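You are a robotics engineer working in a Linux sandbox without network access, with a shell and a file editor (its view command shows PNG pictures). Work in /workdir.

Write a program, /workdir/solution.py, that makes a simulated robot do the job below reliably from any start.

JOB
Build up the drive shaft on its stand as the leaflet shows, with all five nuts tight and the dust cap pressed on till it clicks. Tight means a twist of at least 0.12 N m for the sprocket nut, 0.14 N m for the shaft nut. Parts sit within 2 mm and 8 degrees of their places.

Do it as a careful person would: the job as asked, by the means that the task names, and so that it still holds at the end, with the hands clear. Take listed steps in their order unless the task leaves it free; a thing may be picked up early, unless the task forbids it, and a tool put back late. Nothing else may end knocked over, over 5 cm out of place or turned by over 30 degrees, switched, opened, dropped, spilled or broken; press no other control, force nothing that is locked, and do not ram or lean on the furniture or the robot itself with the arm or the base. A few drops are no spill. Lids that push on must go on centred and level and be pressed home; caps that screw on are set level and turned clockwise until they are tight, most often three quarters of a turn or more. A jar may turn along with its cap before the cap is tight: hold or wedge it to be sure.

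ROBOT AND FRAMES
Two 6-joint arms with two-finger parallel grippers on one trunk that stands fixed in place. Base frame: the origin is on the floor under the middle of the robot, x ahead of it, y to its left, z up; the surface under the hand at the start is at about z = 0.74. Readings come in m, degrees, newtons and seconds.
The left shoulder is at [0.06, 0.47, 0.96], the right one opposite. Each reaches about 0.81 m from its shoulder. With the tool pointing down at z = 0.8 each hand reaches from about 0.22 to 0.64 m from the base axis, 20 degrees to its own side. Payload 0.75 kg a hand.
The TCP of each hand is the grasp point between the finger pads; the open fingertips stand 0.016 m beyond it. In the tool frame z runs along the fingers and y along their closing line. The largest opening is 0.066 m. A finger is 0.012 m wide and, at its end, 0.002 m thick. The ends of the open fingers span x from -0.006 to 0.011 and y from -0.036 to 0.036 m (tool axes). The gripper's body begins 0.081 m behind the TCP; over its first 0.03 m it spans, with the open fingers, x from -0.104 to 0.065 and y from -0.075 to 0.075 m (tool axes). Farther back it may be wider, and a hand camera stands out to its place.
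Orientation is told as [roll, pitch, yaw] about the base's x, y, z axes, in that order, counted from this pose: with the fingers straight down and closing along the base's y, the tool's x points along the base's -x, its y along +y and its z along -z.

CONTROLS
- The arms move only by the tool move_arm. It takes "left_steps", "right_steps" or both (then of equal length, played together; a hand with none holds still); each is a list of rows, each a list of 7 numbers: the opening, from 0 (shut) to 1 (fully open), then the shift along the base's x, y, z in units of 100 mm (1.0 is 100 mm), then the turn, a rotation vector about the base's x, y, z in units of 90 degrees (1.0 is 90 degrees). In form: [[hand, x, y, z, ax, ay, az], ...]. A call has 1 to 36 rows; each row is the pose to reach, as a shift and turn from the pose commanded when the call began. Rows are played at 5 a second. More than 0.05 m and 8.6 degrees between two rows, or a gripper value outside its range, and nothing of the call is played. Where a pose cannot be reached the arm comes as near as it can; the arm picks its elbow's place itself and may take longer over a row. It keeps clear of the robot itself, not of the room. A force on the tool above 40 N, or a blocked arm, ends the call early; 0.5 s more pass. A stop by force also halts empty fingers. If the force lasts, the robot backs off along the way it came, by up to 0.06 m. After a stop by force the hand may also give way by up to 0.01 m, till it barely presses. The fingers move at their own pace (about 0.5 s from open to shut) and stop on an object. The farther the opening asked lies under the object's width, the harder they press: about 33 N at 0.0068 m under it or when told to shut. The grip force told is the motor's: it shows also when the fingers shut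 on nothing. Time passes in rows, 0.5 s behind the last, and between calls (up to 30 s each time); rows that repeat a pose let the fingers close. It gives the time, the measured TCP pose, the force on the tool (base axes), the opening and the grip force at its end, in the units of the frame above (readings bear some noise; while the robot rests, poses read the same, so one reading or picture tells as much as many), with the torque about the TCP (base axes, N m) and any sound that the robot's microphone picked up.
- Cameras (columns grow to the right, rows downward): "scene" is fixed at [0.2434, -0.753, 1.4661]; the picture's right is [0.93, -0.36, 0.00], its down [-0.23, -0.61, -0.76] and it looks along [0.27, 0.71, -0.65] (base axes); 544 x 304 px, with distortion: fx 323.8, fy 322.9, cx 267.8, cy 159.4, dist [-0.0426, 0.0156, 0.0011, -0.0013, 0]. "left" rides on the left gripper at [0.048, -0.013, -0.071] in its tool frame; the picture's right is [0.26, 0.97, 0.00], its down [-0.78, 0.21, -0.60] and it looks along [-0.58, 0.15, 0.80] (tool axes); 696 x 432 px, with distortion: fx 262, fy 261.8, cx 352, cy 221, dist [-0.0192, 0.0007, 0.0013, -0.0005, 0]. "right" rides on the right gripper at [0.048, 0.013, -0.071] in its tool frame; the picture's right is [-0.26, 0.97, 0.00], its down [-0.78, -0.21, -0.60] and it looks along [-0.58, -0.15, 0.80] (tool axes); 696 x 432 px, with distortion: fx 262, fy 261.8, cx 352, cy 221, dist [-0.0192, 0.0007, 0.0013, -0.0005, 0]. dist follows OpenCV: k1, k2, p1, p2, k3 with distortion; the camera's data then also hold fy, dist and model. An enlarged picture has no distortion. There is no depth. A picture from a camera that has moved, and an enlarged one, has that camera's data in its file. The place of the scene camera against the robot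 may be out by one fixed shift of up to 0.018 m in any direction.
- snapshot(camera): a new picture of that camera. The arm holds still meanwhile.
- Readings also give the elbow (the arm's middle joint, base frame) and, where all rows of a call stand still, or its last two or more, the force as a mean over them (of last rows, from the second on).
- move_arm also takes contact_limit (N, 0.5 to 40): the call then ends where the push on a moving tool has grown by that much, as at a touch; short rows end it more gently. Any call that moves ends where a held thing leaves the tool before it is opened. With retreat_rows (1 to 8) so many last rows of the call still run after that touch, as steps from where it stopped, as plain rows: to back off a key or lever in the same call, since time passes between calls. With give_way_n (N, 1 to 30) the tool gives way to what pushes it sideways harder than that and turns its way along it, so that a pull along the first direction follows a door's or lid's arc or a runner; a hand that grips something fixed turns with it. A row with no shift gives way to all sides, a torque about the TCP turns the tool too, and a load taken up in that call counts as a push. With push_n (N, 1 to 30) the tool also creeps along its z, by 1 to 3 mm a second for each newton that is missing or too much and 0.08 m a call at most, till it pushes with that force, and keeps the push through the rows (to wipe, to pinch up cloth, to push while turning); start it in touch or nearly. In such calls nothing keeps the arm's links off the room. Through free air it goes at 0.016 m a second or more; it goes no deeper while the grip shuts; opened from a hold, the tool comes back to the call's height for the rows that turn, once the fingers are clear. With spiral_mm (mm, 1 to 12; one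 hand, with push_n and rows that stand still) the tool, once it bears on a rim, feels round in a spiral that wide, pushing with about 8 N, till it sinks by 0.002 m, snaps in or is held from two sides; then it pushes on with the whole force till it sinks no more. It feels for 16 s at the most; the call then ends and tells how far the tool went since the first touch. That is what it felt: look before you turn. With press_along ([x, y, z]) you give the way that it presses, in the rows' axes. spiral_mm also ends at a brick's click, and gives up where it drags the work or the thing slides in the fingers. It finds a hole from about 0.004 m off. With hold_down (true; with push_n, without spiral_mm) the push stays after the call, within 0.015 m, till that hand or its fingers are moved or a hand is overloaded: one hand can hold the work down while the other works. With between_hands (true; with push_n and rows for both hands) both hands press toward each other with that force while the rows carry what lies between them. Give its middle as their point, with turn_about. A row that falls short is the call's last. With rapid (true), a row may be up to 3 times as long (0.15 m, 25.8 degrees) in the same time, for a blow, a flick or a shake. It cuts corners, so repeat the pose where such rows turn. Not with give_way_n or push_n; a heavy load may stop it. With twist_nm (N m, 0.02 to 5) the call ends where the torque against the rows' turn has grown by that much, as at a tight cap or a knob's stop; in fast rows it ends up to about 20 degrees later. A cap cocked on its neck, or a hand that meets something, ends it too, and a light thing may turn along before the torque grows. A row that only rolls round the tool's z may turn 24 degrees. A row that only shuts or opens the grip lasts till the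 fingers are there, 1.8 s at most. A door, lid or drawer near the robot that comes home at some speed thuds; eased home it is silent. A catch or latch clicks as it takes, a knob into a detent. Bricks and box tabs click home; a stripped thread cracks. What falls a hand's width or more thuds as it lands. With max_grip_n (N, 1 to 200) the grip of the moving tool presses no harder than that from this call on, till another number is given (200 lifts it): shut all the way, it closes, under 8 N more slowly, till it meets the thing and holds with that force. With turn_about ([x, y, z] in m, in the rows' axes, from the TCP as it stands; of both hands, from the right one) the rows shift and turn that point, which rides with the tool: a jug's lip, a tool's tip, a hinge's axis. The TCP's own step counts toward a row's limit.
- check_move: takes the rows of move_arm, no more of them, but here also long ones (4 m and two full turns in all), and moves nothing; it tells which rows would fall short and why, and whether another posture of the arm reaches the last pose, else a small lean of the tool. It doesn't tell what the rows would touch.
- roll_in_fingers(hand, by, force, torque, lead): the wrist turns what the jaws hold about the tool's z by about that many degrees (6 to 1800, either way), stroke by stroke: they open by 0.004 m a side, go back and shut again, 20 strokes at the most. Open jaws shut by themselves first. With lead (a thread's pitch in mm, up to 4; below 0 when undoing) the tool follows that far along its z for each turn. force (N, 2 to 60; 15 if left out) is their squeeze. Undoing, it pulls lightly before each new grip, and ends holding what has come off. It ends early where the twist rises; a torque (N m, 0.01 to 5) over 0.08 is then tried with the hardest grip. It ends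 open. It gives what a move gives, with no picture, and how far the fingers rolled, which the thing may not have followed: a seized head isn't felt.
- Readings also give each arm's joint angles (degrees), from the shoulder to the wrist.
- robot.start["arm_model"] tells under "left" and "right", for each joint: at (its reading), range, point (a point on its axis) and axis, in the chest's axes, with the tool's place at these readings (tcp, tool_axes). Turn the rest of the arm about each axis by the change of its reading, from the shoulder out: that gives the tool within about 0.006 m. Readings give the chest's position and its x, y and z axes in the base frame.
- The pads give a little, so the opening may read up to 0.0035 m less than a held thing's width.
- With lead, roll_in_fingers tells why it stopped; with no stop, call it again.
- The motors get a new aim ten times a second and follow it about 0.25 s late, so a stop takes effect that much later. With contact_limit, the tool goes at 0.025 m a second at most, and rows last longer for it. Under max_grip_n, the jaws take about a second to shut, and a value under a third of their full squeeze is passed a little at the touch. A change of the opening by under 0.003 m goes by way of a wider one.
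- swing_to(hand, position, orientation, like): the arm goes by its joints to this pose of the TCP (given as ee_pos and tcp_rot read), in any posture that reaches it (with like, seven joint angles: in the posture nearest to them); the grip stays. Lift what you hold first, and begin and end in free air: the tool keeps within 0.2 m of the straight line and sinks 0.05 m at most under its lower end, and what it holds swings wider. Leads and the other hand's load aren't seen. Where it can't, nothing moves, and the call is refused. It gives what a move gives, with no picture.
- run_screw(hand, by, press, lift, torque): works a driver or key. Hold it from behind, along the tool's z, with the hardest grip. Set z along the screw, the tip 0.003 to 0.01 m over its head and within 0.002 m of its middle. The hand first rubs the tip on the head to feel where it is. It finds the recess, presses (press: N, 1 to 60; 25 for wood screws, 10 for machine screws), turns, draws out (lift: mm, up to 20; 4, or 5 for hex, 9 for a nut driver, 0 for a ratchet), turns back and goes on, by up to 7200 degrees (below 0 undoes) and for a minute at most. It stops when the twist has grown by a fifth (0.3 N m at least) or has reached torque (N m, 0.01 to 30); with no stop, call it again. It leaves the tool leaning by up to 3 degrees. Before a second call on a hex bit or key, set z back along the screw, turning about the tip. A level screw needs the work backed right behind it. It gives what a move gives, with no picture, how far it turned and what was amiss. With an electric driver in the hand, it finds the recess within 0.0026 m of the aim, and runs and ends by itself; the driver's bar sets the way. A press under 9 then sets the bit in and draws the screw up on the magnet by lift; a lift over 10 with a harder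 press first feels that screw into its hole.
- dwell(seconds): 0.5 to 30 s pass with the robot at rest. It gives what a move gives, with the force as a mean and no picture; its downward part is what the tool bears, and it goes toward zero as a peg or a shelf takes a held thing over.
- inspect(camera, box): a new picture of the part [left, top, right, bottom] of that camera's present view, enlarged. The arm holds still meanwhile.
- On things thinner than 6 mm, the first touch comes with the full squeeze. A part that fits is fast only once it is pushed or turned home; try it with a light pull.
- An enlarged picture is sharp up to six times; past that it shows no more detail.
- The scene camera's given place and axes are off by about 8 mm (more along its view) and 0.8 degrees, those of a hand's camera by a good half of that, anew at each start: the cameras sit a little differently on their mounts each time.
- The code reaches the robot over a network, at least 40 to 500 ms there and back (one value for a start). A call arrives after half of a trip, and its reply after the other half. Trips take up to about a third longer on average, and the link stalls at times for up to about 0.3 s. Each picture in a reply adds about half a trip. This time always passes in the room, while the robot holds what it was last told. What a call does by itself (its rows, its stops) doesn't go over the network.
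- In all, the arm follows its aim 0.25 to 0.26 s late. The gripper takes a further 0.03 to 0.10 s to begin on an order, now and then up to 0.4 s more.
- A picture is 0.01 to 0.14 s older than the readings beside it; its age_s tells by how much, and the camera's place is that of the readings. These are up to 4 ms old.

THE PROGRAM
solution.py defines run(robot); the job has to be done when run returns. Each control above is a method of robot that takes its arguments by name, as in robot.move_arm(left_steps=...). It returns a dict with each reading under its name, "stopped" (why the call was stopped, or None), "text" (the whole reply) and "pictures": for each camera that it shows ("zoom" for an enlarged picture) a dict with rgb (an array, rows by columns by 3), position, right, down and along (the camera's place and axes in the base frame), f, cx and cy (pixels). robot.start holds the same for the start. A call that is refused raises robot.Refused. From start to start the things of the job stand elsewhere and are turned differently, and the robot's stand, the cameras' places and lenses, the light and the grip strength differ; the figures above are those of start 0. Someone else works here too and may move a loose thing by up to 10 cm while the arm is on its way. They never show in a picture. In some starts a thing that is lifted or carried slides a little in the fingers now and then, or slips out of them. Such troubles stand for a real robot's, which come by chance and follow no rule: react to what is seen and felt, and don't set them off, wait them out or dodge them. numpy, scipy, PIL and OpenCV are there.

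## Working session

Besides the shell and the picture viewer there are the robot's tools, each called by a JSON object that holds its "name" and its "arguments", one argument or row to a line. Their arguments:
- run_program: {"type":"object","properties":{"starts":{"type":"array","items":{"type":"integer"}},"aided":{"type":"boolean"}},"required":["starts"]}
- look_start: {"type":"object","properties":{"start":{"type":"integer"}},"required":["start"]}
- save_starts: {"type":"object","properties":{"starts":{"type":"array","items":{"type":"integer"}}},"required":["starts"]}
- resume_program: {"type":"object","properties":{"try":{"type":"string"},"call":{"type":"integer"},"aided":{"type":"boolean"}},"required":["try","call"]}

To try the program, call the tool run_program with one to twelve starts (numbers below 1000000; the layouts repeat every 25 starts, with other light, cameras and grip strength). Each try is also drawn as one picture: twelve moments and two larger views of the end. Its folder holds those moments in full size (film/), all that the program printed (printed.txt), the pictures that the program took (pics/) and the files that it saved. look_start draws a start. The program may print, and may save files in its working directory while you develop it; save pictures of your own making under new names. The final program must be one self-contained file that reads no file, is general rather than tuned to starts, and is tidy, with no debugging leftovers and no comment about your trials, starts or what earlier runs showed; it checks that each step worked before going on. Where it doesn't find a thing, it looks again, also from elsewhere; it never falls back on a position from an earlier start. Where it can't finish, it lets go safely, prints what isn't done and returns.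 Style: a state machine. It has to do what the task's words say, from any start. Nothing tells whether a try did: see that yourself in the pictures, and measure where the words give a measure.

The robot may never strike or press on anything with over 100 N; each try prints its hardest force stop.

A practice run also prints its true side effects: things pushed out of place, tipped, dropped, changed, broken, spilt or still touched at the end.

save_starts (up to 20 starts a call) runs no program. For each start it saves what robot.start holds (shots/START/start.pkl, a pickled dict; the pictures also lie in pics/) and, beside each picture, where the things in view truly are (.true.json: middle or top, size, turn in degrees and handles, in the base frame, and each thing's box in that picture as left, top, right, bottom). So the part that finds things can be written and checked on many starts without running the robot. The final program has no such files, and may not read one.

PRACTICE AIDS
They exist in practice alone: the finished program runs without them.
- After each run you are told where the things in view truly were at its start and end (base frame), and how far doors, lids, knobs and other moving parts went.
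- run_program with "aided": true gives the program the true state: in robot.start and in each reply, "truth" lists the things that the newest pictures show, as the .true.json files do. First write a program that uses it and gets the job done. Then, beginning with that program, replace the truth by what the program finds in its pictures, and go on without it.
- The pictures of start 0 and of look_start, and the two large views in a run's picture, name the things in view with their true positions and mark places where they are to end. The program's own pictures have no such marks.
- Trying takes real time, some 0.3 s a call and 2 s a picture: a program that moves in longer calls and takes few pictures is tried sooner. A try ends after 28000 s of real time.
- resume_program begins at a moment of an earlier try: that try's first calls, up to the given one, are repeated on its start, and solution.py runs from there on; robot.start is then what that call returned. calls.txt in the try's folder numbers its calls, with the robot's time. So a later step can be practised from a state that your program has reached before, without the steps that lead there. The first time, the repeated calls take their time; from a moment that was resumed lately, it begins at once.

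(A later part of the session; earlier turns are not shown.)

```bash
cd /workdir; cat src/c_parts.py src/d_fit.py
```

```text
# ----------------------------------------------------------------------------
# The parts of the drive shaft (mm; each stands on z = 0, its axis along z)
# ----------------------------------------------------------------------------

def ring_shape(radius, height, bore, bevel, sink, spacing=1.8):
    shape, hole = Shape(spacing), Outline(bore)
    shape.block(Outline(radius), 0, height, hole, bevel, bevel)
    shape.mouth(hole, height, sink)
    shape.mouth(hole, 0, -sink)
    return shape


def bearing_shape():
    shape = ring_shape(20, 12, 8.8, 0.5, 0.6, 2.5)
    for radius, z in itertools.product((11.5, 17.1), (0, 12)):
        shape.rim(Outline(radius), z)
    shape.rim(Outline(16.4), 11.6)
    return shape


def clamp_shape():
    shape, hole = Shape(2.2), Outline(9.0)
    shape.block(Outline(22), 0, 3, hole)
    shape.block(Outline(12.8), 3, 12, hole)
    shape.mouth(hole, 12, 0.8)
    shape.mouth(hole, 0)
    return shape


def around(radius, count, first=0.0):
    return [radius * along(first + 2 * math.pi * k / count)[:2] for k in range(count)]


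def hub_shape(radius, pin_circle, pin_radius, pin_top, pin_bevel):
    shape, hole = Shape(2.2), two_flats(17.4, 14.5)
    shape.block(Outline(radius), 0, 7, hole, 0.5, 0.5)
    shape.block(Outline(14), 7, 22, hole, 1.0)
    shape.mouth(hole, 22)
    shape.mouth(hole, 0)
    for at in around(pin_circle, 4):
        shape.block(Outline(pin_radius, at=at), 7, pin_top, None, pin_bevel)
    return shape


def wheel_shape(holes, bevel):
    shape, hole = Shape(2.8), Outline(14.3)
    shape.block(Outline(23), 3, 15, hole, bevel)
    shape.mouth(hole, 15, bevel)
    shape.mouth(hole, 0)
    for radius, at in holes:
        shape.rim(Outline(radius, at=at), 3)
    return shape


def disc_shape():
    vents = around(47.1, 12) + around(54.2, 12, 15 * DEG)
    shape = wheel_shape([(3.45, at) for at in around(31, 4)] + [(2.15, at) for at in vents], 0.55)
    shape.block(Outline(60), 0, 3, Outline(14.3))
    return shape


def sprocket_shape():
    shape = wheel_shape([(4.45, at) for at in around(38, 4) + around(41, 4, 45 * DEG)], 0.0)
    shape.solid(Outline(55), 0, 3, Outline(14.3))
    pitch = 2 * math.pi / 56
    for gap, side in itertools.product(np.arange(56) * pitch, (-1, 1)):
        shape.line(54.9 * along(gap + side * 0.11 * pitch) + 3 * UP,
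                   58.6 * along(gap + side * 0.44 * pitch) + 3 * UP, 1)
    return shape


def nut_shape(across_flats, height, bore, collar=0.0):
    shape, hole = Shape(1.5), Outline(bore)
    shape.block(hexagon(across_flats), collar, height, hole)
    if collar:
        shape.block(Outline(9), 0, collar, hole)
    shape.mouth(hole, height)
    shape.mouth(hole, 0)
    return shape


def cap_shape():
    shape = Shape(1.5)
    shape.block(Outline(14), 0, 17.8)
    shape.wall(Outline(13.6), 17.8, 21.1)
    shape.rim(Outline(13.6), 21.1)
    shape.solid(Outline(13.6), 17.8, 21.1)
    shape.solid(Outline(9.4), 21.1, 22.2)
    shape.mouth(Outline(12), 0)
    return shape


def plate_shape():
    shape = Shape(3.0)
    shape.block(rectangle(119.8, 149.6), 4.7, 16.0)
    shape.block(Outline(21.7), 16.0, 23.6)
    shape.block(Outline(11.6), 23.6, 27.8)
    return shape


def shaft_shape():
    shape, bar, thread = Shape(1.5), two_flats(16.7, 13.7), Outline(5.2)
    shape.wall(bar, 29, 125)
    shape.wall(bar, 125, 152.5)
    shape.solid(bar, 27.8, 152.8)
    shape.rim(bar, 152.8)
    shape.rim(bar.grown(-1.7), 155.1)
    shape.solid(bar.grown(-1.7), 152.8, 155.1)
    shape.wall(thread, 156, 175.5)
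    shape.solid(thread, 155.1, 176.2)
    shape.rim(Outline(4.7), 176.2)
    return shape


def stick_shape():
    shape = Shape()
    shape.block(rectangle(40, 6), 0, 8)
    return shape


def finger_shape(side):
    """A wedge that ends at z = 0, its gripping edge on y = 0."""
    shape, mirror = Shape(), np.array([1, side, 1])
    tip = np.array([[5, -0.12, 0], [-5, -0.12, 0], [5, 1.54, 0], [-5, 1.54, 0]]) * mirror
    back = np.array([[12.5, 3.93, -40], [-19.6, 3.93, -40], [12.7, 19.2, -40], [-19.6, 19.2, -40]]) * mirror
    shape.line(tip[0], tip[1], 8)
    shape.line(tip[0], tip[2], 2)
    for k in range(3):
        shape.line(tip[k], back[k], 20)
    for x in (2.9, -9.6):
        shape.line(np.array([-1.3, 1.67, -17.7]) * mirror, np.array([x, 3.93, -40]) * mirror, 8)
    faces = ConvexHull(np.vstack([tip, tip + 1.9 * (back - tip)]) * MM).equations
    shape.solids.append((Convex(np.unique(faces.round(7), axis=0) * [1, 1, 1, -1]), None))
    shape.extent *= 2.5
    return shape


# ----------------------------------------------------------------------------
# Pictures, and fitting shapes to the edges in them
# ----------------------------------------------------------------------------

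class Frame:
    """A pose to be fitted, with what is known of it beforehand (shift and turn, outer axes)."""

    def __init__(self, T, shift=0.0, tilt=0.0, spin=None, height=None):
        self.T = T.copy()
        self.loosen(shift, tilt, spin, height)

    def loosen(self, shift=0.0, tilt=0.0, spin=None, height=None):
        self.prior = self.T.copy()
        spread = np.array([shift, shift, shift if height is None else height,
                           tilt, tilt, tilt if spin is None else spin])
        self.free = bool(spread.any())
        self.weight = np.diag(1 / np.maximum(spread, 1e-6) ** 2)
        self.covariance = np.diag(spread ** 2)


class Body:
    """A shape that rides on a frame. One that is not matched only hides others, by its margin."""

    def __init__(self, shape, frame, offset=None, matched=True, margin=-0.08 * MM):
        self.shape, self.frame, self.matched, self.margin = shape, frame, matched, margin
        self.offset = np.eye(4) if offset is None else offset

    @property
    def T(self):
        return self.frame.T @ self.offset


class View:
    """A picture whose camera (axes right, down, along) rides on a frame."""

    def __init__(self, picture, frame, offset=None):
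        self.rgb = np.ascontiguousarray(picture["rgb"])
        self.frame = frame
        self.offset = np.eye(4) if offset is None else offset
        self.f = np.array([picture["f"], picture.get("fy", picture["f"])], float)
        self.centre = np.array([picture["cx"], picture["cy"]], float)
        self.dist = np.array(picture.get("dist", np.zeros(5)), float)
        self.size = np.array(self.rgb.shape[1::-1])
        self.tensors, self.fingers = {}, []

    @property
    def T(self):
        return self.frame.T @ self.offset

    def distortion(self, xy):
        k1, k2, p1, p2, k3 = self.dist
        x, y = xy[..., 0], xy[..., 1]
        r2 = np.minimum(x * x + y * y, 4)
        bend = r2 * (k1 + r2 * (k2 + r2 * k3))
        return np.stack([x * bend + 2 * p1 * x * y + p2 * (r2 + 2 * x * x),
                         y * bend + 2 * p2 * x * y + p1 * (r2 + 2 * y * y)], -1)

    def project(self, points):
        local = carry(inv(self.T), points)
        xy = local[..., :2] / np.maximum(local[..., 2:], 1e-3)
        if self.dist.any():
            xy = xy + self.distortion(xy)
        return xy * self.f + self.centre

    def rays(self, pixels):
        seen = xy = (np.asarray(pixels, float) - self.centre) / self.f
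        for _ in range(4):
            xy = seen - self.distortion(xy)
        return unit(np.concatenate([xy, np.ones_like(xy[..., :1])], -1)) @ self.T[:3, :3].T

    def on_level(self, pixels, height):
        rays, eye = self.rays(pixels), self.T[:3, 3]
        return eye + rays * (height - eye[2]) / np.minimum(rays[..., 2:], -1e-3)

    def inside(self, pixels, border=3):
        return ((pixels > border) & (pixels < self.size - 1 - border)).all(-1)

    def scale_at(self, point):
        """Pixels to the metre at this point."""
        return self.f[0] / max(carry(inv(self.T), point)[2], 0.02)

    def sample(self, image, pixels):
        grid = np.asarray(pixels, np.float32).reshape(len(pixels), -1, 2)
        return cv2.remap(image, grid, None, cv2.INTER_LINEAR, borderMode=cv2.BORDER_REPLICATE)

    def tensor(self, blur):
        """Products of the colour gradients (xx, xy, yy), in units of the picture's grain."""
        if blur not in self.tensors:
            image = cv2.GaussianBlur(np.log(self.rgb.astype(np.float32) + 30), (0, 0), blur)
            gx, gy = (cv2.Scharr(image, cv2.CV_32F, *order, scale=blur / 32) for order in ((1, 0), (0, 1)))
            tensor = np.dstack([(gx * gx).sum(2), (gx * gy).sum(2), (gy * gy).sum(2)])
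            grain = np.percentile((tensor[..., 0] + tensor[..., 2])[::4, ::4], 40)
            self.tensors[blur] = tensor / (4 * grain + 0.008 ** 2)
        return self.tensors[blur]

    def edge_strength(self, pixels, normals, blur):
        """How strong an edge runs across each normal; pixels is (points, samples, 2)."""
        xx, xy, yy = np.moveaxis(self.sample(self.tensor(blur), pixels), -1, 0)
        nx, ny = normals[:, :1], normals[:, 1:]
        across = nx * nx * xx + 2 * nx * ny * xy + ny * ny * yy
        return np.sqrt(np.maximum(across - 4 * (xx + yy - across), 0))


def in_sight(points, eye, bodies):
    """Which points no body hides from the eye."""
    keep = np.ones(len(points), bool)
    rays = unit(points - eye)
    for body in bodies:
        T = body.T
        offset = carry(T, body.shape.middle) - eye
        near = keep & (np.linalg.norm(np.cross(rays, offset), axis=1) < body.shape.extent + 2 * MM)
        if near.any():
            back = inv(T)
            keep[near] = ~body.shape.hides(carry(back, points[near]), carry(back, eye), body.margin)
    return keep


def visible_edges(view, body, bodies):
    """A body's edge points that the view can see: points, pixels, picture normals, gradients."""
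    camera, T = view.T, body.T
    eye = camera[:3, 3]
    bodies = [*bodies, *view.fingers]
    points, tangents = body.shape.edges(carry(inv(T), eye))
    points, tangents = carry(T, points), tangents @ T[:3, :3].T
    keep = view.inside(view.project(points)) & ((points - eye) @ camera[:3, 2] > 0.02)
    keep &= np.abs((unit(points - eye) * tangents).sum(1)) < 0.98
    keep[keep] = in_sight(points[keep], eye, bodies)
    points, tangents = points[keep], tangents[keep]
    pixels = view.project(points)
    run = unit(view.project(points + 1e-4 * tangents) - pixels)
    normals = np.c_[-run[:, 1], run[:, 0]]
    local = carry(inv(camera), points)
    scaled = normals * view.f
    gradient = np.c_[scaled, -(scaled * local[:, :2]).sum(1) / local[:, 2]] / local[:, 2:]
    return points, pixels, normals, gradient @ camera[:3, :3].T


def edges_across(view, pixels, normals, reach, count=5):
    """The strongest edges within reach pixels along each normal: their offsets and strengths (0 to 1)."""
    blur = 0.8 if reach < 9 else 1.3 if reach < 25 else 2.2
    stride = 0.5 if reach < 9 else 1.0
    steps = np.arange(-math.ceil(reach) - 1, math.ceil(reach) + 1.1, stride)
    grid = pixels[:, None] + normals[:, None] * steps[None, :, None]
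    profile = view.edge_strength(grid, normals, blur) * view.inside(grid, 1)
    before, here, after = profile[:, :-2], profile[:, 1:-1], profile[:, 2:]
    peaks = np.where((here > before) & (here >= after), here, 0)
    places = steps[1:-1] + stride * 0.5 * (before - after) / np.minimum(before - 2 * here + after, -1e-6)
    best = np.argsort(-peaks, 1)[:, :count]
    strength = np.take_along_axis(peaks, best, 1)
    return np.take_along_axis(places, best, 1), strength ** 2 / (strength ** 2 + 3 * strength + 2)


def pose_jacobian(points, gradient, frame):
    return np.c_[gradient, np.cross(points - frame.T[:3, 3], gradient)]


def fit(views, bodies, reaches, ties=()):
    """Moves the free frames till the bodies' edges lie on the pictures' edges.

    One round is made for each reach (how far to search, in metres at the body). A tie
    (frame, other, relative pose, spreads) holds two frames softly together.
    """
    frames = list({id(x.frame): x.frame for x in [*views, *bodies] if x.frame.free}.values())
    slot = {id(frame): slice(6 * k, 6 * k + 6) for k, frame in enumerate(frames)}
    size = 6 * len(frames)
    for reach in reaches:
        rows = []
        for view, body in itertools.product(views, bodies):
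            if not body.matched or not (body.frame.free or view.frame.free) or body.frame is view.frame:
                continue
            points, pixels, normals, gradient = visible_edges(view, body, bodies)
            if len(points) == 0:
                continue
            scale = view.scale_at(points.mean(0))
            span = float(np.clip(reach * scale, 2.5, 70))
            J = np.zeros((len(points), size))
            for frame, sign in ((body.frame, 1), (view.frame, -1)):
                if frame.free:
                    J[:, slot[id(frame)]] += sign * pose_jacobian(points, gradient, frame)
            floor = max(0.6, 0.07 * MM * scale)
            rows.append((J, *edges_across(view, pixels, normals, span),
                         np.tile([span, floor], (len(points), 1))))
        if not rows:
            return
        J, places, strength, widths = (np.vstack(column) for column in zip(*rows))
        prior, pull = prior_terms(frames, slot, ties)
        step = np.zeros(size)
        for share in np.geomspace(0.45, 0.16, 7):
            width = np.maximum(widths[:, :1] * share, widths[:, 1:])
            match = strength * np.exp(-0.5 * ((places - (J @ step)[:, None]) / width) ** 2)
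            match /= (match.sum(1, keepdims=True) + 0.12) * (2.0 * width) ** 2
            information = prior + J.T @ (J * match.sum(1, keepdims=True))
            step = np.linalg.solve(information, pull + J.T @ (match * places).sum(1))
        covariance = np.linalg.inv(information)
        for frame in frames:
            where = slot[id(frame)]
            frame.T, frame.covariance = nudged(frame.T, step[where]), covariance[where, where]


def prior_terms(frames, slot, ties):
    size = 6 * len(frames)
    prior, pull = np.zeros((size, size)), np.zeros(size)
    for frame in frames:
        where = slot[id(frame)]
        prior[where, where] = frame.weight
        pull[where] = frame.weight @ difference(frame.prior, frame.T)
    for frame, other, relative, spread in ties:
        wanted = other.T @ relative
        axes = np.kron(np.eye(2), other.T[:3, :3].T)
        J = np.zeros((6, size))
        if frame.free:
            J[:, slot[id(frame)]] = np.eye(6)
        if other.free:
            J[:, slot[id(other)]] = -np.eye(6)
            J[:3, slot[id(other)]][:, 3:] = skew(wanted[:3, 3] - other.T[:3, 3])
        J = axes @ J / np.asarray(spread)[:, None]
        prior += J.T @ J
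        pull += J.T @ (axes @ difference(wanted, frame.T) / spread)
    return prior, pull


def agreement(views, body, bodies, tolerance=0.2 * MM):
    """How well a body's visible edges are borne out (0 to 1), and how many points say so."""
    marks = [np.zeros(0)]
    for view in views:
        points, pixels, normals, _ = visible_edges(view, body, bodies)
        if len(points):
            width = max(0.9, tolerance * view.scale_at(points.mean(0)))
            places, strength = edges_across(view, pixels, normals, min(3 * width, 8.9))
            marks.append((strength * np.exp(-0.5 * (places / width) ** 2)).max(1))
    marks = np.concatenate(marks)
    return float(marks.sum() / (len(marks) + 5)), len(marks)
```

```bash
cd /workdir; cat src/e_kin.py src/f_arm.py
```

```text
# ----------------------------------------------------------------------------
# Arm kinematics. A hand's frame lies between its fingertips, with the tool's axes
# ----------------------------------------------------------------------------

SIDES = {"left": 1, "right": -1}
UPPER_ARM, FOREARM, WRIST, ELBOW_SET = 0.3059, 0.3, 0.1997, 11.25 * DEG
LOWEST = np.array([-175, -104, 13, -175, -105, -175]) * DEG
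HIGHEST = np.array([175, 70, 178, 175, 126, 175]) * DEG
EASY_LOWEST = np.array([-160, -90, 32, -160, 14, -165]) * DEG
EASY_HIGHEST = np.array([160, 66, 150, 160, 118, 165]) * DEG
TCP_TO_HAND = pose(None, [0.0034, 0, 0.018])
TOOL_DOWN = np.diag([-1.0, 1.0, -1.0])


def shoulder(hand):
    return np.array([0.06, 0.47 * SIDES[hand], 0.96])


def turn_y(angle):
    return turn([0, angle, 0])


def chain(hand, q):
    """The hand's pose at these joint angles, and a point on each joint's axis with its direction."""
    waist = turn_z(q[0])
    forearm = waist @ turn_y(q[1] + q[2])
    rolled = forearm @ turn_z(q[3])
    R = rolled @ turn_y(q[4]) @ turn_z(q[5])
    base = shoulder(hand)
    elbow = base + UPPER_ARM * (waist @ turn_y(q[1] + ELBOW_SET))[:, 2]
    wrist = elbow + FOREARM * forearm[:, 2]
    points = np.array([base, base, elbow, wrist, wrist, wrist])
    axes = np.array([UP, waist[:, 1], waist[:, 1], forearm[:, 2], rolled[:, 1], R[:, 2]])
    return pose(R, wrist + WRIST * R[:, 2]) @ TCP_TO_HAND, points, axes


def jacobian(hand, q):
    T, points, axes = chain(hand, q)
    return np.vstack([np.cross(axes, T[:3, 3] - points).T, axes.T])


def solve_joints(hand, T):
    """Joint angles that put the hand at T with the wrist bent forward; None where there are none."""
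    T = T @ inv(TCP_TO_HAND)
    wrist = T[:3, 3] - WRIST * T[:3, 2] - shoulder(hand)
    bend = (wrist @ wrist - UPPER_ARM ** 2 - FOREARM ** 2) / (2 * UPPER_ARM * FOREARM)
    if abs(bend) >= 1:
        return None
    bend = math.acos(bend)
    lean = math.atan2(norm(wrist[:2]), wrist[2])
    lean -= math.atan2(FOREARM * math.sin(bend), UPPER_ARM + FOREARM * math.cos(bend))
    R = (turn_z(heading(wrist)) @ turn_y(lean + bend)).T @ T[:3, :3]
    q = np.array([heading(wrist), lean - ELBOW_SET, bend + ELBOW_SET,
                  heading(R[:2, 2]), math.acos(min(R[2, 2], 1)), heading(R[2, :2] * [-1, 1])])
    return q if (q > LOWEST).all() and (q < HIGHEST).all() else None


def read_joints(reply, hand):
    side = -SIDES[hand]
    return np.delete(reply[hand + "_joint angles"], 2) * DEG * [side, 1, 1, side, 1, side]


def read_hand(reply, hand):
    R = Rotation.from_euler("xyz", reply[hand + "_tcp_rot"], degrees=True).as_matrix()
    return pose(R @ TOOL_DOWN, reply[hand + "_ee_pos"]) @ TCP_TO_HAND


def read_camera(picture):
    u, _, v = np.linalg.svd(np.array([picture["right"], picture["down"], picture["along"]], float).T)
    return pose(u @ v, picture["position"])


def nominal_mount(hand):
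    """The pose of the hand's camera in the hand's frame, as the robot tells it."""
    side = SIDES[hand]
    right, ahead = np.array([0.256 * side, 0.9667, 0]), np.array([-0.577, 0.1527 * side, 0.8024])
    return inv(TCP_TO_HAND) @ read_camera({"position": [0.048, -0.0129 * side, -0.0704],
                                           "right": right, "down": np.cross(ahead, right), "along": ahead})


class ArmModel:
    """Where a hand truly is at given readings: errors of the joints' zeros, the base and the tool."""

    SPREAD = np.r_[np.array([1.5, 1.0, 1.0, 3.5, 1.7, 4.0]) * DEG,
                   [2 * MM] * 3, [0.2 * DEG] * 3, [1.5 * MM] * 3, [0.35 * DEG] * 3]

    def __init__(self, hand, errors=np.zeros(18)):
        self.hand, self.errors, self.zeros = hand, errors, errors[:6]
        self.base = shifted(turned_about(np.eye(4), shoulder(hand), errors[9:12]), errors[6:9])
        self.tool = nudged(np.eye(4), errors[12:])

    def hand_at(self, q):
        return self.base @ chain(self.hand, q + self.zeros)[0] @ self.tool

    def joints_for(self, T):
        q = solve_joints(self.hand, inv(self.base) @ T @ inv(self.tool))
        return None if q is None else q - self.zeros

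    def easy_joints(self, T):
        """Joint angles for T that keep away from the stretched elbow, the straight wrist and the stops.

        The elbow also has to stay over the robot's deck, for a wall may stand right beside it.
        """
        q = self.joints_for(T)
        if q is None or (q < EASY_LOWEST).any() or (q > EASY_HIGHEST).any():
            return None
        elbow = UPPER_ARM * math.sin(q[1] + ELBOW_SET) * along(q[0])
        return q if elbow[0] > -0.075 and elbow[1] * SIDES[self.hand] < 0.035 else None


# ----------------------------------------------------------------------------
# Driving an arm. Each joint sticks within a band, so its aim has to lead it
# ----------------------------------------------------------------------------

STICKING = np.array([0.2, 0.8, 0.33, 0.12, 0.12, 0.08]) * DEG
STIFFNESS = np.array([43, 265, 227, 78, 37, 10.4])
FULL_OPENING = 66 * MM
FINGERS = {side: finger_shape(side) for side in (-1, 1)}


class Trouble(Exception):
    """A step did not work; the state machine decides what comes next."""


class Arm:
    def __init__(self, robot, hand):
        self.robot, self.hand, self.model = robot, hand, ArmModel(hand)
        self.mount = self.told_mount = nominal_mount(hand)
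        self.first_picture = robot.start["pictures"][hand]
        self.note(robot.start)
        self.aim = self.q.copy()
        self.lead = np.array([-STICKING, STICKING])
        self.way = np.zeros(6)
        self.opening = 1.0
        self.held, self.hold = None, None

    def note(self, reply):
        self.reply, self.q = reply, read_joints(reply, self.hand)
        self.refine(read_hand(reply, self.hand))
        self.gap = reply[self.hand + "_finger_gap"]
        self.squeeze = reply[self.hand + "_grasp_force"]
        self.force = np.array(reply.get(self.hand + "_mean force", reply[self.hand + "_ft_force"]))
        self.torque = np.array(reply[self.hand + "_wrist_torque"])
        self.heard = str(reply.get("heard") or "")

    def refine(self, told):
        """The joint angles are told coarsely; a told pose of the hand gives them more finely."""
        J = jacobian(self.hand, self.q) * np.array([1, 1, 1, 0.3, 0.3, 0.3])[:, None]
        miss = difference(told, chain(self.hand, self.q)[0]) * [1, 1, 1, 0.3, 0.3, 0.3]
        self.q = self.q + np.linalg.solve(J.T @ J + 1e-5 * np.eye(6), J.T @ miss)

    @property
    def T(self):
        return self.model.hand_at(self.q)

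    def joints_for(self, T):
        q = self.model.joints_for(T)
        if q is None:
            raise Trouble(f"the {self.hand} arm cannot reach {T[:3, 3].round(3)}")
        return q

    def leading(self, way):
        return self.lead.mean(0) + way * (self.lead[1] - self.lead[0]) / 2

    def send(self, aims, openings=None, **options):
        """Plays joint aims as rows; tells why the robot stopped early, if it did."""
        openings = [self.opening] * len(aims) if openings is None else openings
        steps, last = [], self.aim
        for aim, opening in zip(aims, openings):
            size = difference(self.tool_pose(aim), self.tool_pose(last)) / (3 if options.get("rapid") else 1)
            count = math.ceil(max(norm(size[:3]) / 0.046, norm(size[3:]) / (8.2 * DEG), 1))
            steps += [(last + (aim - last) * (k + 1) / count, opening) for k in range(count)]
            last = aim
        for first in range(0, len(steps), 36):
            origin, part = self.tool_pose(self.aim), steps[first:first + 36]
            rows = [[float(opening), *(difference(self.tool_pose(aim), origin) * ([10] * 3 + [2 / math.pi] * 3))]
                    for aim, opening in part]
            self.note(self.robot.move_arm(**{self.hand + "_steps": rows}, **options))
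            self.aim, self.opening = part[-1]
            if self.reply["stopped"]:
                self.way = np.zeros(6)
                self.aim = self.q + self.leading(self.way)
                return self.reply["stopped"]
        return None

    def tool_pose(self, q):
        return chain(self.hand, q)[0] @ inv(TCP_TO_HAND)

    def follow(self, path, learn=True, **options):
        """Moves through these joint angles, one a row, and learns from where the joints come to rest."""
        path, start, before = np.array(path), self.q, self.way.copy()
        aims = []
        for k, q in enumerate(path):
            ahead = path[min(k + 2, len(path) - 1)] - (path[k - 1] if k else start)
            self.way = np.where(np.abs(ahead) > 0.025 * DEG, np.sign(ahead), self.way)
            if k == 0 and (self.way != before)[:3].any() and np.abs(path[-1] - start).max() < 15 * DEG:
                aims.append(start + self.leading(0.8 * self.way))
            aims.append(q + self.leading(self.way))
        asked = path[-1] - start
        self.way = np.where(np.abs(asked) > 0.025 * DEG, self.way, 0.5 * self.way)
        aims[-1] = path[-1] + self.leading(self.way)
        stopped = self.send(aims, **options)
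        if learn and not stopped:
            self.learn(asked, path[-1] - self.q, before)
        return stopped

    def cycle(self, rows, **options):
        """Plays rows of joint angles and finger gaps; where a row repeats the angles only the fingers move."""
        aims, last = [], self.q
        for q, _ in rows:
            if aims and np.array_equal(q, last):
                aims.append(aims[-1])
                continue
            self.way = np.where(np.abs(q - last) > 0.025 * DEG, np.sign(q - last), self.way)
            aims.append(q + self.leading(self.way))
            last = q
        return self.send(aims, [gap / FULL_OPENING for _, gap in rows], **options)

    def learn(self, asked, missing, before):
        size = np.abs(asked).max()
        for j in np.flatnonzero(np.abs(self.way) == 1):
            change = float(np.clip(missing[j], -2.5 * DEG, 2.5 * DEG))
            if size < 2 * DEG and abs(change) < 0.3 * DEG:
                change *= 0.55
            self.lead[:, j] += change
            if size < 3 * DEG and self.way[j] != before[j] and j < 3:
                width = np.clip(self.lead[1, j] - self.lead[0, j] + 0.6 * change * self.way[j],
                                1.2 * STICKING[j], 3 * STICKING[j])
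                side = int(self.way[j] > 0)
                self.lead[1 - side, j] = self.lead[side, j] - width * self.way[j]

    def straight(self, T, pace=0.025, start=None):
        """The joint angles along a straight way to T, gentle at both ends; pace is the longest step."""
        start = self.T if start is None else start
        step = difference(T, start)
        shares = eased(max(norm(step[:3]) / pace, norm(step[3:]) / (6.5 * DEG)))
        return [self.joints_for(nudged(start, share * step)) for share in shares]

    def sweep(self, corners):
        """The joint angles along turns of all joints from corner to corner."""
        path, start = [], self.q
        for q in corners:
            size = difference(chain(self.hand, q)[0], chain(self.hand, start)[0])
            rows = max(norm(size[:3]) / 0.04, norm(size[3:]) / (8 * DEG), np.abs(q - start).max() / (12 * DEG))
            path += [start + share * (q - start) for share in eased(rows)]
            start = q
        return path

    def move(self, T, pace=0.025, within=None, **options):
        stopped = self.follow(self.straight(T, pace), **options)
        if within and not stopped:
            self.settle(T, within)
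        return stopped

    def settle(self, T, within):
        """Corrects till the hand rests near T, mostly by the joints that stick least.

        within gives the leeway in mm: across the fingers, along their closing line and in height.
        """
        level = turn_z(math.pi / 2 - heading(T[:, 1]))
        weight = np.kron(np.eye(2), level) / np.r_[np.array(within) * MM, [0.6 * DEG] * 3][:, None]
        for _ in range(6):
            miss = weight @ difference(T, self.T)
            if np.abs(miss).max() < 1:
                return True
            J = weight @ jacobian(self.hand, self.q + self.model.zeros)
            options = []
            for held in ([], [1], [2], [1, 2]):
                free = [j for j in range(6) if j not in held]
                step = np.zeros(6)
                step[free] = np.linalg.solve(J[:, free].T @ J[:, free] + np.eye(len(free)) / (2 * DEG) ** 2,
                                             J[:, free].T @ miss)
                turning_back = sum(step[j] * self.way[j] < 0 for j in (1, 2))
                options.append((norm(miss - J @ step) ** 2 + 0.1 * len(free) + 0.25 * turning_back, step))
            if self.follow([self.q + min(options, key=lambda option: option[0])[1]]):
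                break
        return False

    def push(self, force, T):
        """Aims past T so that the soft joints bear down on what the hand touches with this force."""
        q = self.joints_for(T)
        strain = jacobian(self.hand, q + self.model.zeros)[2] * -force / STIFFNESS
        self.way = np.where(np.abs(strain) > 0.3 * DEG, np.sign(strain), self.way)
        aim = q + strain + self.leading(self.way)
        return self.send([self.aim + share * (aim - self.aim) for share in (0.3, 0.7, 1, 1, 1)])

    def set_gap(self, gap, **options):
        opening = float(np.clip(gap / FULL_OPENING, 0, 1))
        self.send([self.aim] * 2, [opening] * 2, **options)

    def rest(self, seconds):
        self.note(self.robot.dwell(seconds=seconds))

    def fingers(self, frame, matched=False, gap=None):
        return [Body(shape, frame, pose(None, [0, side * (gap or self.gap) / 2, 0]), matched,
                     -0.2 * MM if matched else 0.5 * MM) for side, shape in FINGERS.items()]

    def window(self, T, centre, radius):
        """The camera's view with the hand at T, and the box in it that holds this sphere."""
        wide = View(self.first_picture, Frame(T), self.mount)
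        middle = wide.project(centre)
        oblique = 1 + 0.6 * norm((middle - wide.centre) / wide.f) ** 2
        half = np.clip(radius * wide.scale_at(centre) * oblique / (wide.size[1] / 2), 1 / 6, 1) * wide.size / 2
        middle = np.clip(middle, half, wide.size - half)
        return wide, np.r_[middle - half, middle + half].round()

    def look(self, centre=None, radius=None):
        """A picture from the hand's camera, enlarged about a sphere if one is given; its frame is the hand's."""
        if centre is None:
            picture = dict(self.robot.snapshot(camera=self.hand)["pictures"][self.hand])
            picture.update(cx=picture["cx"] - 0.5, cy=picture["cy"] - 0.5)
        else:
            box = self.window(self.T, centre, radius)[1]
            picture = self.robot.inspect(camera=self.hand, box=[int(x) for x in box])["pictures"]["zoom"]
        self.refine(read_camera(picture) @ inv(self.told_mount))
        view = View(picture, Frame(self.T), self.mount)
        view.arm, view.q, view.fingers, view.picture = self, self.q, self.fingers(view.frame), picture
        return view

    def measure_mount(self):
        """Finds how the camera sits on the hand from the look of the fingers."""
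        self.set_gap(0.6 * FULL_OPENING)
        view = self.look(self.T[:3, 3], 0.034)
        fingers = self.fingers(Frame(np.eye(4)), matched=True)
        view.offset, view.fingers, results = np.eye(4), [], []
        for shift in itertools.product((-4 * MM, 4 * MM), repeat=3):
            view.frame = Frame(self.told_mount, 5 * MM, 0.35 * DEG)
            view.frame.T = shifted(self.told_mount, shift)
            fit([view], fingers, np.array([6, 4, 2, 1, 0.5]) * MM)
            results.append((np.mean([agreement([view], body, fingers)[0] for body in fingers]), view.frame.T))
        score, mount = max(results, key=lambda result: result[0])
        self.set_gap(FULL_OPENING)
        if score > 0.45:
            self.mount = mount
        return score > 0.45


def eased(rows):
    """Shares of a way, one a row, for so many full steps and a gentle start and end."""
    count = max(1, math.ceil(rows + min(rows, 2.0) * 0.75))
    speeds = np.minimum(np.minimum(np.arange(count), np.arange(count)[::-1]) + 1.0, 2.5)
    return np.cumsum(speeds) / speeds.sum()


def hand_pose(place, azimuth, lean=0.0):
    """The fingers point down, leaned out toward azimuth, and close across that direction."""
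    return pose(turn_z(azimuth) @ turn_y(-lean) @ TOOL_DOWN, place)


def viewing_pose(arm, target, azimuth, dip, distance, roll=0.0, raised=0.0):
    """A pose of the hand whose camera sees target from this direction, raised above the picture's middle."""
    R = hand_pose(target, azimuth, 55 * DEG - dip + raised)[:3, :3] @ turn_z(roll)
    eye = target - distance * (along(azimuth) * math.cos(dip) - UP * math.sin(dip))
    return pose(R, eye - R @ arm.mount[:3, 3])
```

```bash
cd /workdir; cat src/g_stand.py src/h_space.py src/i_cell.py
```

```text
# ----------------------------------------------------------------------------
# The stand, which also serves as the gauge on which both arms are calibrated
# ----------------------------------------------------------------------------

TABLE_TOP, MAT_TOP = 0.740, 0.751
PLATE, SHAFT = plate_shape(), shaft_shape()


def plan_view(view, low, high, height, cell):
    """The picture laid flat on a level: its colours, which cells it shows, and the cells' places."""
    x, y = np.meshgrid(np.arange(low[0], high[0], cell), np.arange(low[1], high[1], cell), indexing="ij")
    places = np.dstack([x, y, np.full(x.shape, height)])
    pixels = view.project(places)
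    ahead = (places - view.T[:3, 3]) @ view.T[:3, 2] > 0.05
    return view.sample(view.rgb, pixels).astype(np.float32), view.inside(pixels) & ahead, places


def spot_plate(view):
    """Where the picture shows a blue patch of the plate's size."""
    cell = 4 * MM
    colours, shown, places = plan_view(view, (0.25, -0.35), (0.8, 0.4), MAT_TOP + 16 * MM, cell)
    red, green, blue = np.moveaxis(colours, -1, 0)
    bluish = (shown & (blue > 1.12 * green) & (blue > 1.45 * red)).astype(np.float32)
    inner = cv2.blur(bluish, (round(0.15 / cell), round(0.12 / cell)))
    outer = cv2.blur(bluish, (round(0.21 / cell), round(0.18 / cell)))
    score = cv2.GaussianBlur(1.5 * inner - outer, (0, 0), 2)
    return places[np.unravel_index(score.argmax(), score.shape)] * [1, 1, 0] + MAT_TOP * UP


class Stand:
    """The stand's pose (its foot on the mat), and the hands' poses as sighted against it."""

    def __init__(self, arms):
        self.arms, self.T, self.flats, self.sightings = arms, None, 0.0, []

    def bodies(self, frame=None):
        frame = frame or Frame(self.T)
        return [Body(PLATE, frame), Body(SHAFT, frame, pose(turn_z(self.flats)))]

    def point(self, height):
        return self.T[:3, 3] + height * UP

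    def sight(self, view, doubt, guess=None):
        """Fits the view to the stand; doubt is how far off the stand may appear. Tells the agreement."""
        stand, hand = self.T if guess is None else guess, view.frame.T
        centre = stand[:3, 3] + 0.03 * UP
        results = []
        for spin in (0, -1, 1) if doubt > 10 * MM else (0,):
            frame = Frame(pose(stand[:3, :3], centre), doubt, doubt / 0.25)
            frame.T = nudged(frame.T, np.array([0, 0, 0, 0, 0, spin * doubt / 0.25]))
            plate, shaft = (Body(b.shape, frame, pose(None, -0.03 * UP) @ b.offset) for b in self.bodies(frame))
            bodies = [plate, shaft]
            shaft.matched = False
            fit([view], bodies, np.geomspace(max(doubt, 4 * MM), 2 * MM, 5))
            shaft.matched = True
            fit([view], bodies, np.array([6, 3, 1.5, 0.8, 0.8]) * MM)
            results.append((min(agreement([view], body, bodies, 0.4 * MM)[0] for body in (plate, shaft)), frame))
        score, frame = max(results, key=lambda result: result[0])
        if score > 0.25:
            seen = frame.T @ pose(None, -0.03 * UP)
            self.T = pose(turn_z(heading(seen[:, 0])), [*seen[:2, 3], MAT_TOP]) if self.T is None else self.T
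            lever = np.eye(6)
            lever[:3, 3:] = -skew(hand[:3, 3] - frame.T[:3, 3])
            covariance = 2 * lever @ frame.covariance @ lever.T + np.diag([0.4 * MM] * 3 + [0.1 * DEG] * 3) ** 2
            self.sightings.append((view.arm, view.q, inv(seen) @ hand, np.linalg.inv(np.linalg.cholesky(covariance))))
            self.calibrate()
        return score

    def calibrate(self):
        """Finds the arms' errors and the stand's place that explain all sightings best."""
        arms = list(self.arms.values())

        def unpack(x):
            models = {arm: ArmModel(arm.hand, x[18 * k:18 * k + 18] * ArmModel.SPREAD) for k, arm in enumerate(arms)}
            return models, pose(turn_z(x[-1] * 5 * DEG), [*x[-3:-1] * 0.1, MAT_TOP])

        def misses(x):
            models, stand = unpack(x)
            rows = [weight @ difference(stand @ seen, models[arm].hand_at(q))
                    for arm, q, seen, weight in self.sightings]
            return np.concatenate([row / (1 + row @ row / 25) ** 0.25 for row in rows] + [x[:-3], 0.2 * x[-1:]])

        x = np.r_[np.concatenate([arm.model.errors / ArmModel.SPREAD for arm in arms]),
                  self.T[:2, 3] / 0.1, heading(self.T[:, 0]) / (5 * DEG)]
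        models, self.T = unpack(least_squares(misses, x, max_nfev=8, ftol=1e-3).x)
        for arm in arms:
            arm.model = models[arm]


# ----------------------------------------------------------------------------
# Keeping clear: points on the robot against boxes and drums in the room
# ----------------------------------------------------------------------------

def box(low, high, T=np.eye(4)):
    """An obstacle: its pose, and its radius and half widths."""
    low, high = np.array(low, float), np.array(high, float)
    return T @ pose(None, (low + high) / 2), np.r_[9.0, (high - low) / 2]


def rod(a, b, radius):
    return pose(swing(UP, unit(b - a)), (a + b) / 2), np.array([radius] * 3 + [norm(b - a) / 2 + radius / 2])


def obstacles_of(shape, T):
    return [(T @ place, size) for place, size in shape.hulls]


def skin(low, high, step):
    """Points over the faces of a box."""
    grid = np.array(list(itertools.product(*(np.linspace(a, b, math.ceil((b - a) / step) + 1)
                                             for a, b in zip(low, high)))))
    return grid[((grid == low) | (grid == high)).any(1)]


def skin_of(shape):
    """Points on a shape's outer rims."""
    points = []
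    for place, (radius, _, _, half) in shape.hulls:
        count = max(6, round(radius / (1.5 * MM)))
        points += [place[:3, 3] + [*at, z] for at in around(radius, count) for z in (-half, half)]
    return np.array(points)


RAIL = np.array([[-32, -78, -118], [27, 78, -78]]) * MM
CAMERA = np.array([[25, -32, -108], [66, 32, -82]]) * MM
MOTOR = np.array([[-44, -26, -240], [27, 26, -110]]) * MM
BRACKET = np.array([[-112, -26, -152], [-40, 26, -106]]) * MM


def hand_skin():
    bracket = skin(*BRACKET, 13 * MM)
    bracket = bracket[bracket[:, 2] == BRACKET[1, 2]] - np.outer(
        bracket[bracket[:, 2] == BRACKET[1, 2], 0] - BRACKET[0, 0], [0, 0, 0.33])
    return np.vstack([skin(*RAIL, 20 * MM), skin(*CAMERA, 16 * MM), skin(*MOTOR, 27 * MM),
                      bracket, bracket - [0, 0, 0.02], bracket[bracket[:, 0] < -0.09] - [0, 0, 0.045]])


def finger_skin():
    points = []
    for back in (0, 3, 6, 10, 15, 21, 28, 36, 45, 55, 66, 78):
        wide = min(back, 66)
        across = np.linspace(-5 - 0.365 * wide, 5 + 0.19 * back, 4 if back < 40 else 5)
        points += [[x, y, -back] for x in across for y in (0.1 * back, 1.6 + 0.44 * back)]
    return np.array(points) * MM


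HAND_SKIN, FINGER_SKIN = hand_skin(), finger_skin()


def fingers_skin(gap):
    one = FINGER_SKIN + [0, gap / 2, 0]
    return np.vstack([one, one * [1, -1, 1]])


def forearm_skin(hand, q):
    _, (_, _, elbow, wrist, _, _), _ = chain(hand, q)
    across = swing(UP, unit(wrist - elbow))
    ring = np.array([[*at, 0] for at in around(0.035, 6)]) @ across.T
    return (np.linspace(wrist, elbow, 9)[:, None] + ring).reshape(-1, 3)


def arm_obstacles(arm, q=None):
    q = arm.q if q is None else q
    T, (_, base, elbow, wrist, _, _) = arm.model.hand_at(q), chain(arm.hand, q + arm.model.zeros)[1]
    wide = arm.gap / 2
    return [rod(base, elbow, 0.05), rod(elbow, wrist, 0.04), *(box(*part, T) for part in (RAIL, CAMERA, MOTOR, BRACKET)),
            box([-0.03, -wide - 0.036, -0.08], [0.02, wide + 0.036, -0.035], T),
            box([-0.018, -wide - 0.017, -0.035], [0.012, wide + 0.017, 0], T)]


class Space:
    def __init__(self, obstacles):
        self.back = np.array([inv(T) for T, _ in obstacles])
        self.size = np.array([size for _, size in obstacles])

    def distances(self, points, which=slice(None)):
        back, size = self.back[which], self.size[which, None]
        local = np.abs(points @ back[:, :3, :3].transpose(0, 2, 1) + back[:, None, :3, 3])
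        flat = np.maximum(np.hypot(local[..., 0], local[..., 1]) - size[..., 0],
                          (local[..., :2] - size[..., 1:3]).max(-1))
        tall = local[..., 2] - size[..., 3]
        return np.where((flat > 0) & (tall > 0), np.hypot(flat, tall), np.maximum(flat, tall))

    def clearance(self, points, enough=0.05):
        """The least distance from these points to an obstacle, told up to enough."""
        middle = (points.min(0) + points.max(0)) / 2
        near = self.distances(middle[None])[:, 0] < norm(points.max(0) - middle) + enough
        return min(float(self.distances(points, near).min()), enough) if near.any() else enough

    def room(self, arm, q, gap, load=None, enough=0.05):
        """The clearance of the arm at q: that of the fingers with their load, and that of the rest."""
        T = arm.model.hand_at(q)
        tips = fingers_skin(gap) if load is None else np.vstack([fingers_skin(gap), load])
        rest = min(self.clearance(carry(T, HAND_SKIN), enough),
                   self.clearance(forearm_skin(arm.hand, q + arm.model.zeros), enough))
        return self.clearance(carry(T, tips), enough), rest


def find_way(space, arm, goal, load=None, margin=0.025):
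    """Joint angles to pass through on the way to goal, with the arm clear all along; None if none are found."""
    def room(q):
        return min(space.room(arm, q, arm.gap, load, margin))

    ends = [(arm.model.hand_at(q), room(q)) for q in (arm.q, goal)]

    def clear(a, b):
        size = difference(arm.model.hand_at(b), arm.model.hand_at(a))
        count = math.ceil(max(norm(size[:3]) + 0.2 * norm(size[3:]), 0.4 * np.abs(b - a).max()) / 0.018) + 1
        for share in sorted((np.arange(count) + 1) / count, key=lambda share: abs(share - 0.5)):
            q = a + share * (b - a)
            place = arm.model.hand_at(q)[:3, 3]
            if room(q) < min(margin, *(min(0.7 * had, had - 1e-3) + 0.15 * norm(place - T[:3, 3]) for T, had in ends)):
                return False
        return True

    def exits(T):
        inward = unit((shoulder(arm.hand) - T[:3, 3]) * [1, 1, 0])
        ways = [UP, unit(UP + inward), -T[:3, 2], unit(0.3 * UP - T[:3, 2] * [1, 1, 0])]
        return [arm.model.easy_joints(shifted(T, length * way)) for length in (0.06, 0.13, 0.21) for way in ways]

    lofty = [np.array([q[0], lift * DEG, 105 * DEG, *q[3:]]) for q in (arm.q, goal) for lift in (-15, 10)]
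    stops = [arm.q, goal] + [q for q in exits(ends[0][0]) + exits(ends[1][0]) + lofty if q is not None]
    lengths = np.abs((np.array(stops)[:, None] - stops) * [1.5, 1.5, 1.2, 0.6, 0.6, 0.5]).max(2) + 0.12
    checked = set()
    while True:
        before = dijkstra(lengths, indices=1, return_predecessors=True)[1]
        if before[0] < 0:
            return None
        way = [0]
        while way[-1] != 1:
            way.append(before[way[-1]])
        for a, b in zip(way, way[1:]):
            if (a, b) not in checked and not clear(stops[a], stops[b]):
                lengths[a, b] = lengths[b, a] = np.inf
                break
            checked.add((a, b))
        else:
            return [stops[k] for k in way[1:]]


# ----------------------------------------------------------------------------
# What is known of the workplace, and moving about in it
# ----------------------------------------------------------------------------

class Kind:
    """A sort of part. Fingers take it across width, with their ends above floor (mm).

    period is the turn after which it is the same (None if round), alike the one after which it
    looks much the same; faces says that the fingers need flats, reversible that either end may be up.
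    """

    def __init__(self, name, shape, hue, width, floor, period=None, alike=None, faces=False, reversible=False):
        self.name, self.shape, self.hue = name, shape, hue
        self.width, self.floor = width * MM, floor * MM
        self.period, self.alike = period and period * DEG, alike and alike * DEG
        self.faces, self.reversible = faces, reversible
        self.skin = skin_of(shape)
        self.height, self.radius = self.skin[:, 2].max(), np.hypot(*self.skin[:, :2].T).max()
        self.middle = pose(None, self.height / 2 * UP)


BEARING = Kind("ball bearing", bearing_shape(), "red", 40, 0, reversible=True)
SHORT_SPACER = Kind("short spacer", ring_shape(12.5, 12, 8.8, 0.5, 0.8), "grey", 25, 0, reversible=True)
LONG_SPACER = Kind("long spacer", ring_shape(12.5, 22, 8.8, 0.5, 0.8), "purple", 25, 5, reversible=True)
DISC_HUB = Kind("red disc hub", hub_shape(37, 31, 3, 13.5, 1.2), "red", 28, 7.5, 180, 90)
DISC = Kind("brake disc", disc_shape(), "grey", 46, 3, 90, 30)
CLAMP = Kind("clamp plate", clamp_shape(), "gold", 25.6, 2.5)
SPROCKET_HUB = Kind("blue sprocket hub", hub_shape(47, 38, 4, 21, 1), "blue", 28, 7.5, 180, 90)
SPROCKET = Kind("chain sprocket", sprocket_shape(), "grey", 46, 3, 90, 45)
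SPROCKET_NUT = Kind("sprocket nut", nut_shape(17.3, 25, 4.4, 4.6), "gold", 17.3, 11, 60, 60, faces=True)
WASHER = Kind("shaft washer", ring_shape(17, 3, 6.4, 0.4, 0), "grey", 34, -4, reversible=True)
SHAFT_NUT = Kind("shaft nut", nut_shape(19, 10, 6.4), "grey", 19, -0.5, 60, 60, faces=True, reversible=True)
CAP = Kind("dust cap", cap_shape(), "grey", 28, 6)

KIT = [BEARING, BEARING, SHORT_SPACER, SHORT_SPACER, LONG_SPACER, DISC_HUB, DISC, CLAMP, SPROCKET_HUB, SPROCKET,
       *[SPROCKET_NUT] * 4, WASHER, SHAFT_NUT, CAP]

BOARD = np.array([[-0.21, -0.36, -0.011], [0.13, 0.36, 0.0]])
TABLE_EDGE, LEAFLET_FOOT = -0.248, 0.183
STICK, STICKS = stick_shape(), [pose(None, [-0.16, y, 0]) for y in (-0.181, -0.159)]
GAUGING = [(-65, 30, 0.21, 0, 0), (-80, 15, 0.32, -10, 20), (-50, 45, 0.28, -60, 0),
           (-25, 30, 0.33, 60, 15), (-5, 20, 0.21, -10, 15)]


class Part:
    def __init__(self, kind, T):
        self.kind, self.T, self.mounted = kind, T, False

    @property
    def centre(self):
        return carry(self.T, self.kind.height / 2 * UP)

    @property
    def lying(self):
        return bool(abs(self.T[2, 2]) < 0.4)

    def overlaps(self, other):
        radii = sorted([self.kind.radius, other.kind.radius])
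        return norm(self.centre - other.centre) < max(0.75 * sum(radii), radii[1])


class Cell:
    def __init__(self, robot):
        self.robot = robot
        self.arms = {hand: Arm(robot, hand) for hand in SIDES}
        self.stand = Stand(self.arms)
        self.board, self.parts = None, []

    def other(self, arm):
        return next(other for other in self.arms.values() if other is not arm)

    def missing(self):
        """The kinds of the parts whose places are not known."""
        kinds = list(KIT)
        for part in self.parts:
            kinds.remove(part.kind)
        return kinds

    def fixtures(self):
        stand, board = self.stand.T, self.board
        leaflet = board @ pose(turn_y(15 * DEG), [LEAFLET_FOOT, 0, TABLE_TOP - MAT_TOP])
        return [box([-1, -2, 0], [2, 2, TABLE_TOP]), box([-1, -1, 0], [0.19, 1, 0.84]), box(*BOARD, board),
                box([0, -0.33, 0], [0.2, 0.28, 0.35], leaflet), box([-1, 0.66, -1], [1, 1, 1], board),
                *(rod(shoulder(hand) - 0.2 * UP, shoulder(hand), 0.09) for hand in SIDES),
                *(obstacles_of(STICK, board @ T)[0] for T in STICKS),
                *obstacles_of(PLATE, stand), *obstacles_of(SHAFT, stand)]

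    def space(self, arm=None, without=None):
        """The obstacles: the fixtures, the parts but one, and the arm that is not this one."""
        obstacles = self.fixtures() + (arm_obstacles(self.other(arm)) if arm else [])
        for part in self.parts:
            if part is not without and not any(each.held is part for each in self.arms.values()):
                obstacles += obstacles_of(part.kind.shape, part.T)
        return Space(obstacles)

    def scenery(self, without=None):
        """The stand and the parts at rest as bodies that only hide others."""
        rest = Frame(np.eye(4))
        bodies = [Body(body.shape, rest, body.T, False, 0.7 * MM) for body in self.stand.bodies()]
        return bodies + [Body(part.kind.shape, rest, part.T, False, 0.7 * MM) for part in self.parts
                         if part is not without and not any(each.held is part for each in self.arms.values())]

    def travel(self, arm, T, gap=None):
        goal = arm.joints_for(T)
        load = carry(arm.hold, arm.held.kind.skin) if arm.held else None
        self.park(self.other(arm))
        way = find_way(self.space(arm), arm, goal, load)
        if way is None:
            raise Trouble(f"no clear way for the {arm.hand} arm")
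        if gap is not None:
            arm.opening = min(gap / FULL_OPENING, 1.0)
        stopped = arm.follow(arm.sweep(way))
        if stopped:
            raise Trouble(f"the {arm.hand} arm was stopped on its way: {stopped}")

    def parked(self, arm):
        return norm(arm.T[:3, 3] - own_side(arm, *PARKING)[:3, 3]) < 0.04

    def park(self, arm):
        if not self.parked(arm):
            way = find_way(self.space(arm), arm, arm.joints_for(own_side(arm, *PARKING)))
            if way is None or arm.follow(arm.sweep(way)):
                raise Trouble(f"the {arm.hand} arm cannot draw back")


PARKING = (0.29, 0.47, 1.05, 0, 0)


def own_side(arm, x, y, z, azimuth, lean):
    """A pose given for the left hand (angles in degrees), mirrored for the right one."""
    side = SIDES[arm.hand]
    return hand_pose([x, y * side, z], azimuth * side * DEG, lean * DEG)


def calibrate(cell):
    """Finds the stand and measures the errors of both arms on it."""
    stand = cell.stand
    for arm in cell.arms.values():
        arm.follow(arm.sweep([arm.joints_for(own_side(arm, *PARKING))]))
        arm.measure_mount()
    for arm in cell.arms.values():
        side = SIDES[arm.hand]
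        arm.follow(arm.sweep([arm.joints_for(own_side(arm, 0.30, 0.10, 1.0, -20, 0))]))
        view = arm.look()
        stand.sight(view, 25 * MM, pose(None, spot_plate(view)))
        cell.board = stand.T
        for k, (azimuth, dip, distance, roll, raised) in enumerate(GAUGING):
            cell.travel(arm, viewing_pose(arm, stand.point(0.07), azimuth * side * DEG, dip * DEG, distance,
                                          roll * side * DEG, raised * DEG))
            stand.sight(arm.look(stand.point(0.07), 0.125), 20 * MM if k < 2 else 8 * MM)
        cell.park(arm)
    cell.board = stand.T
```

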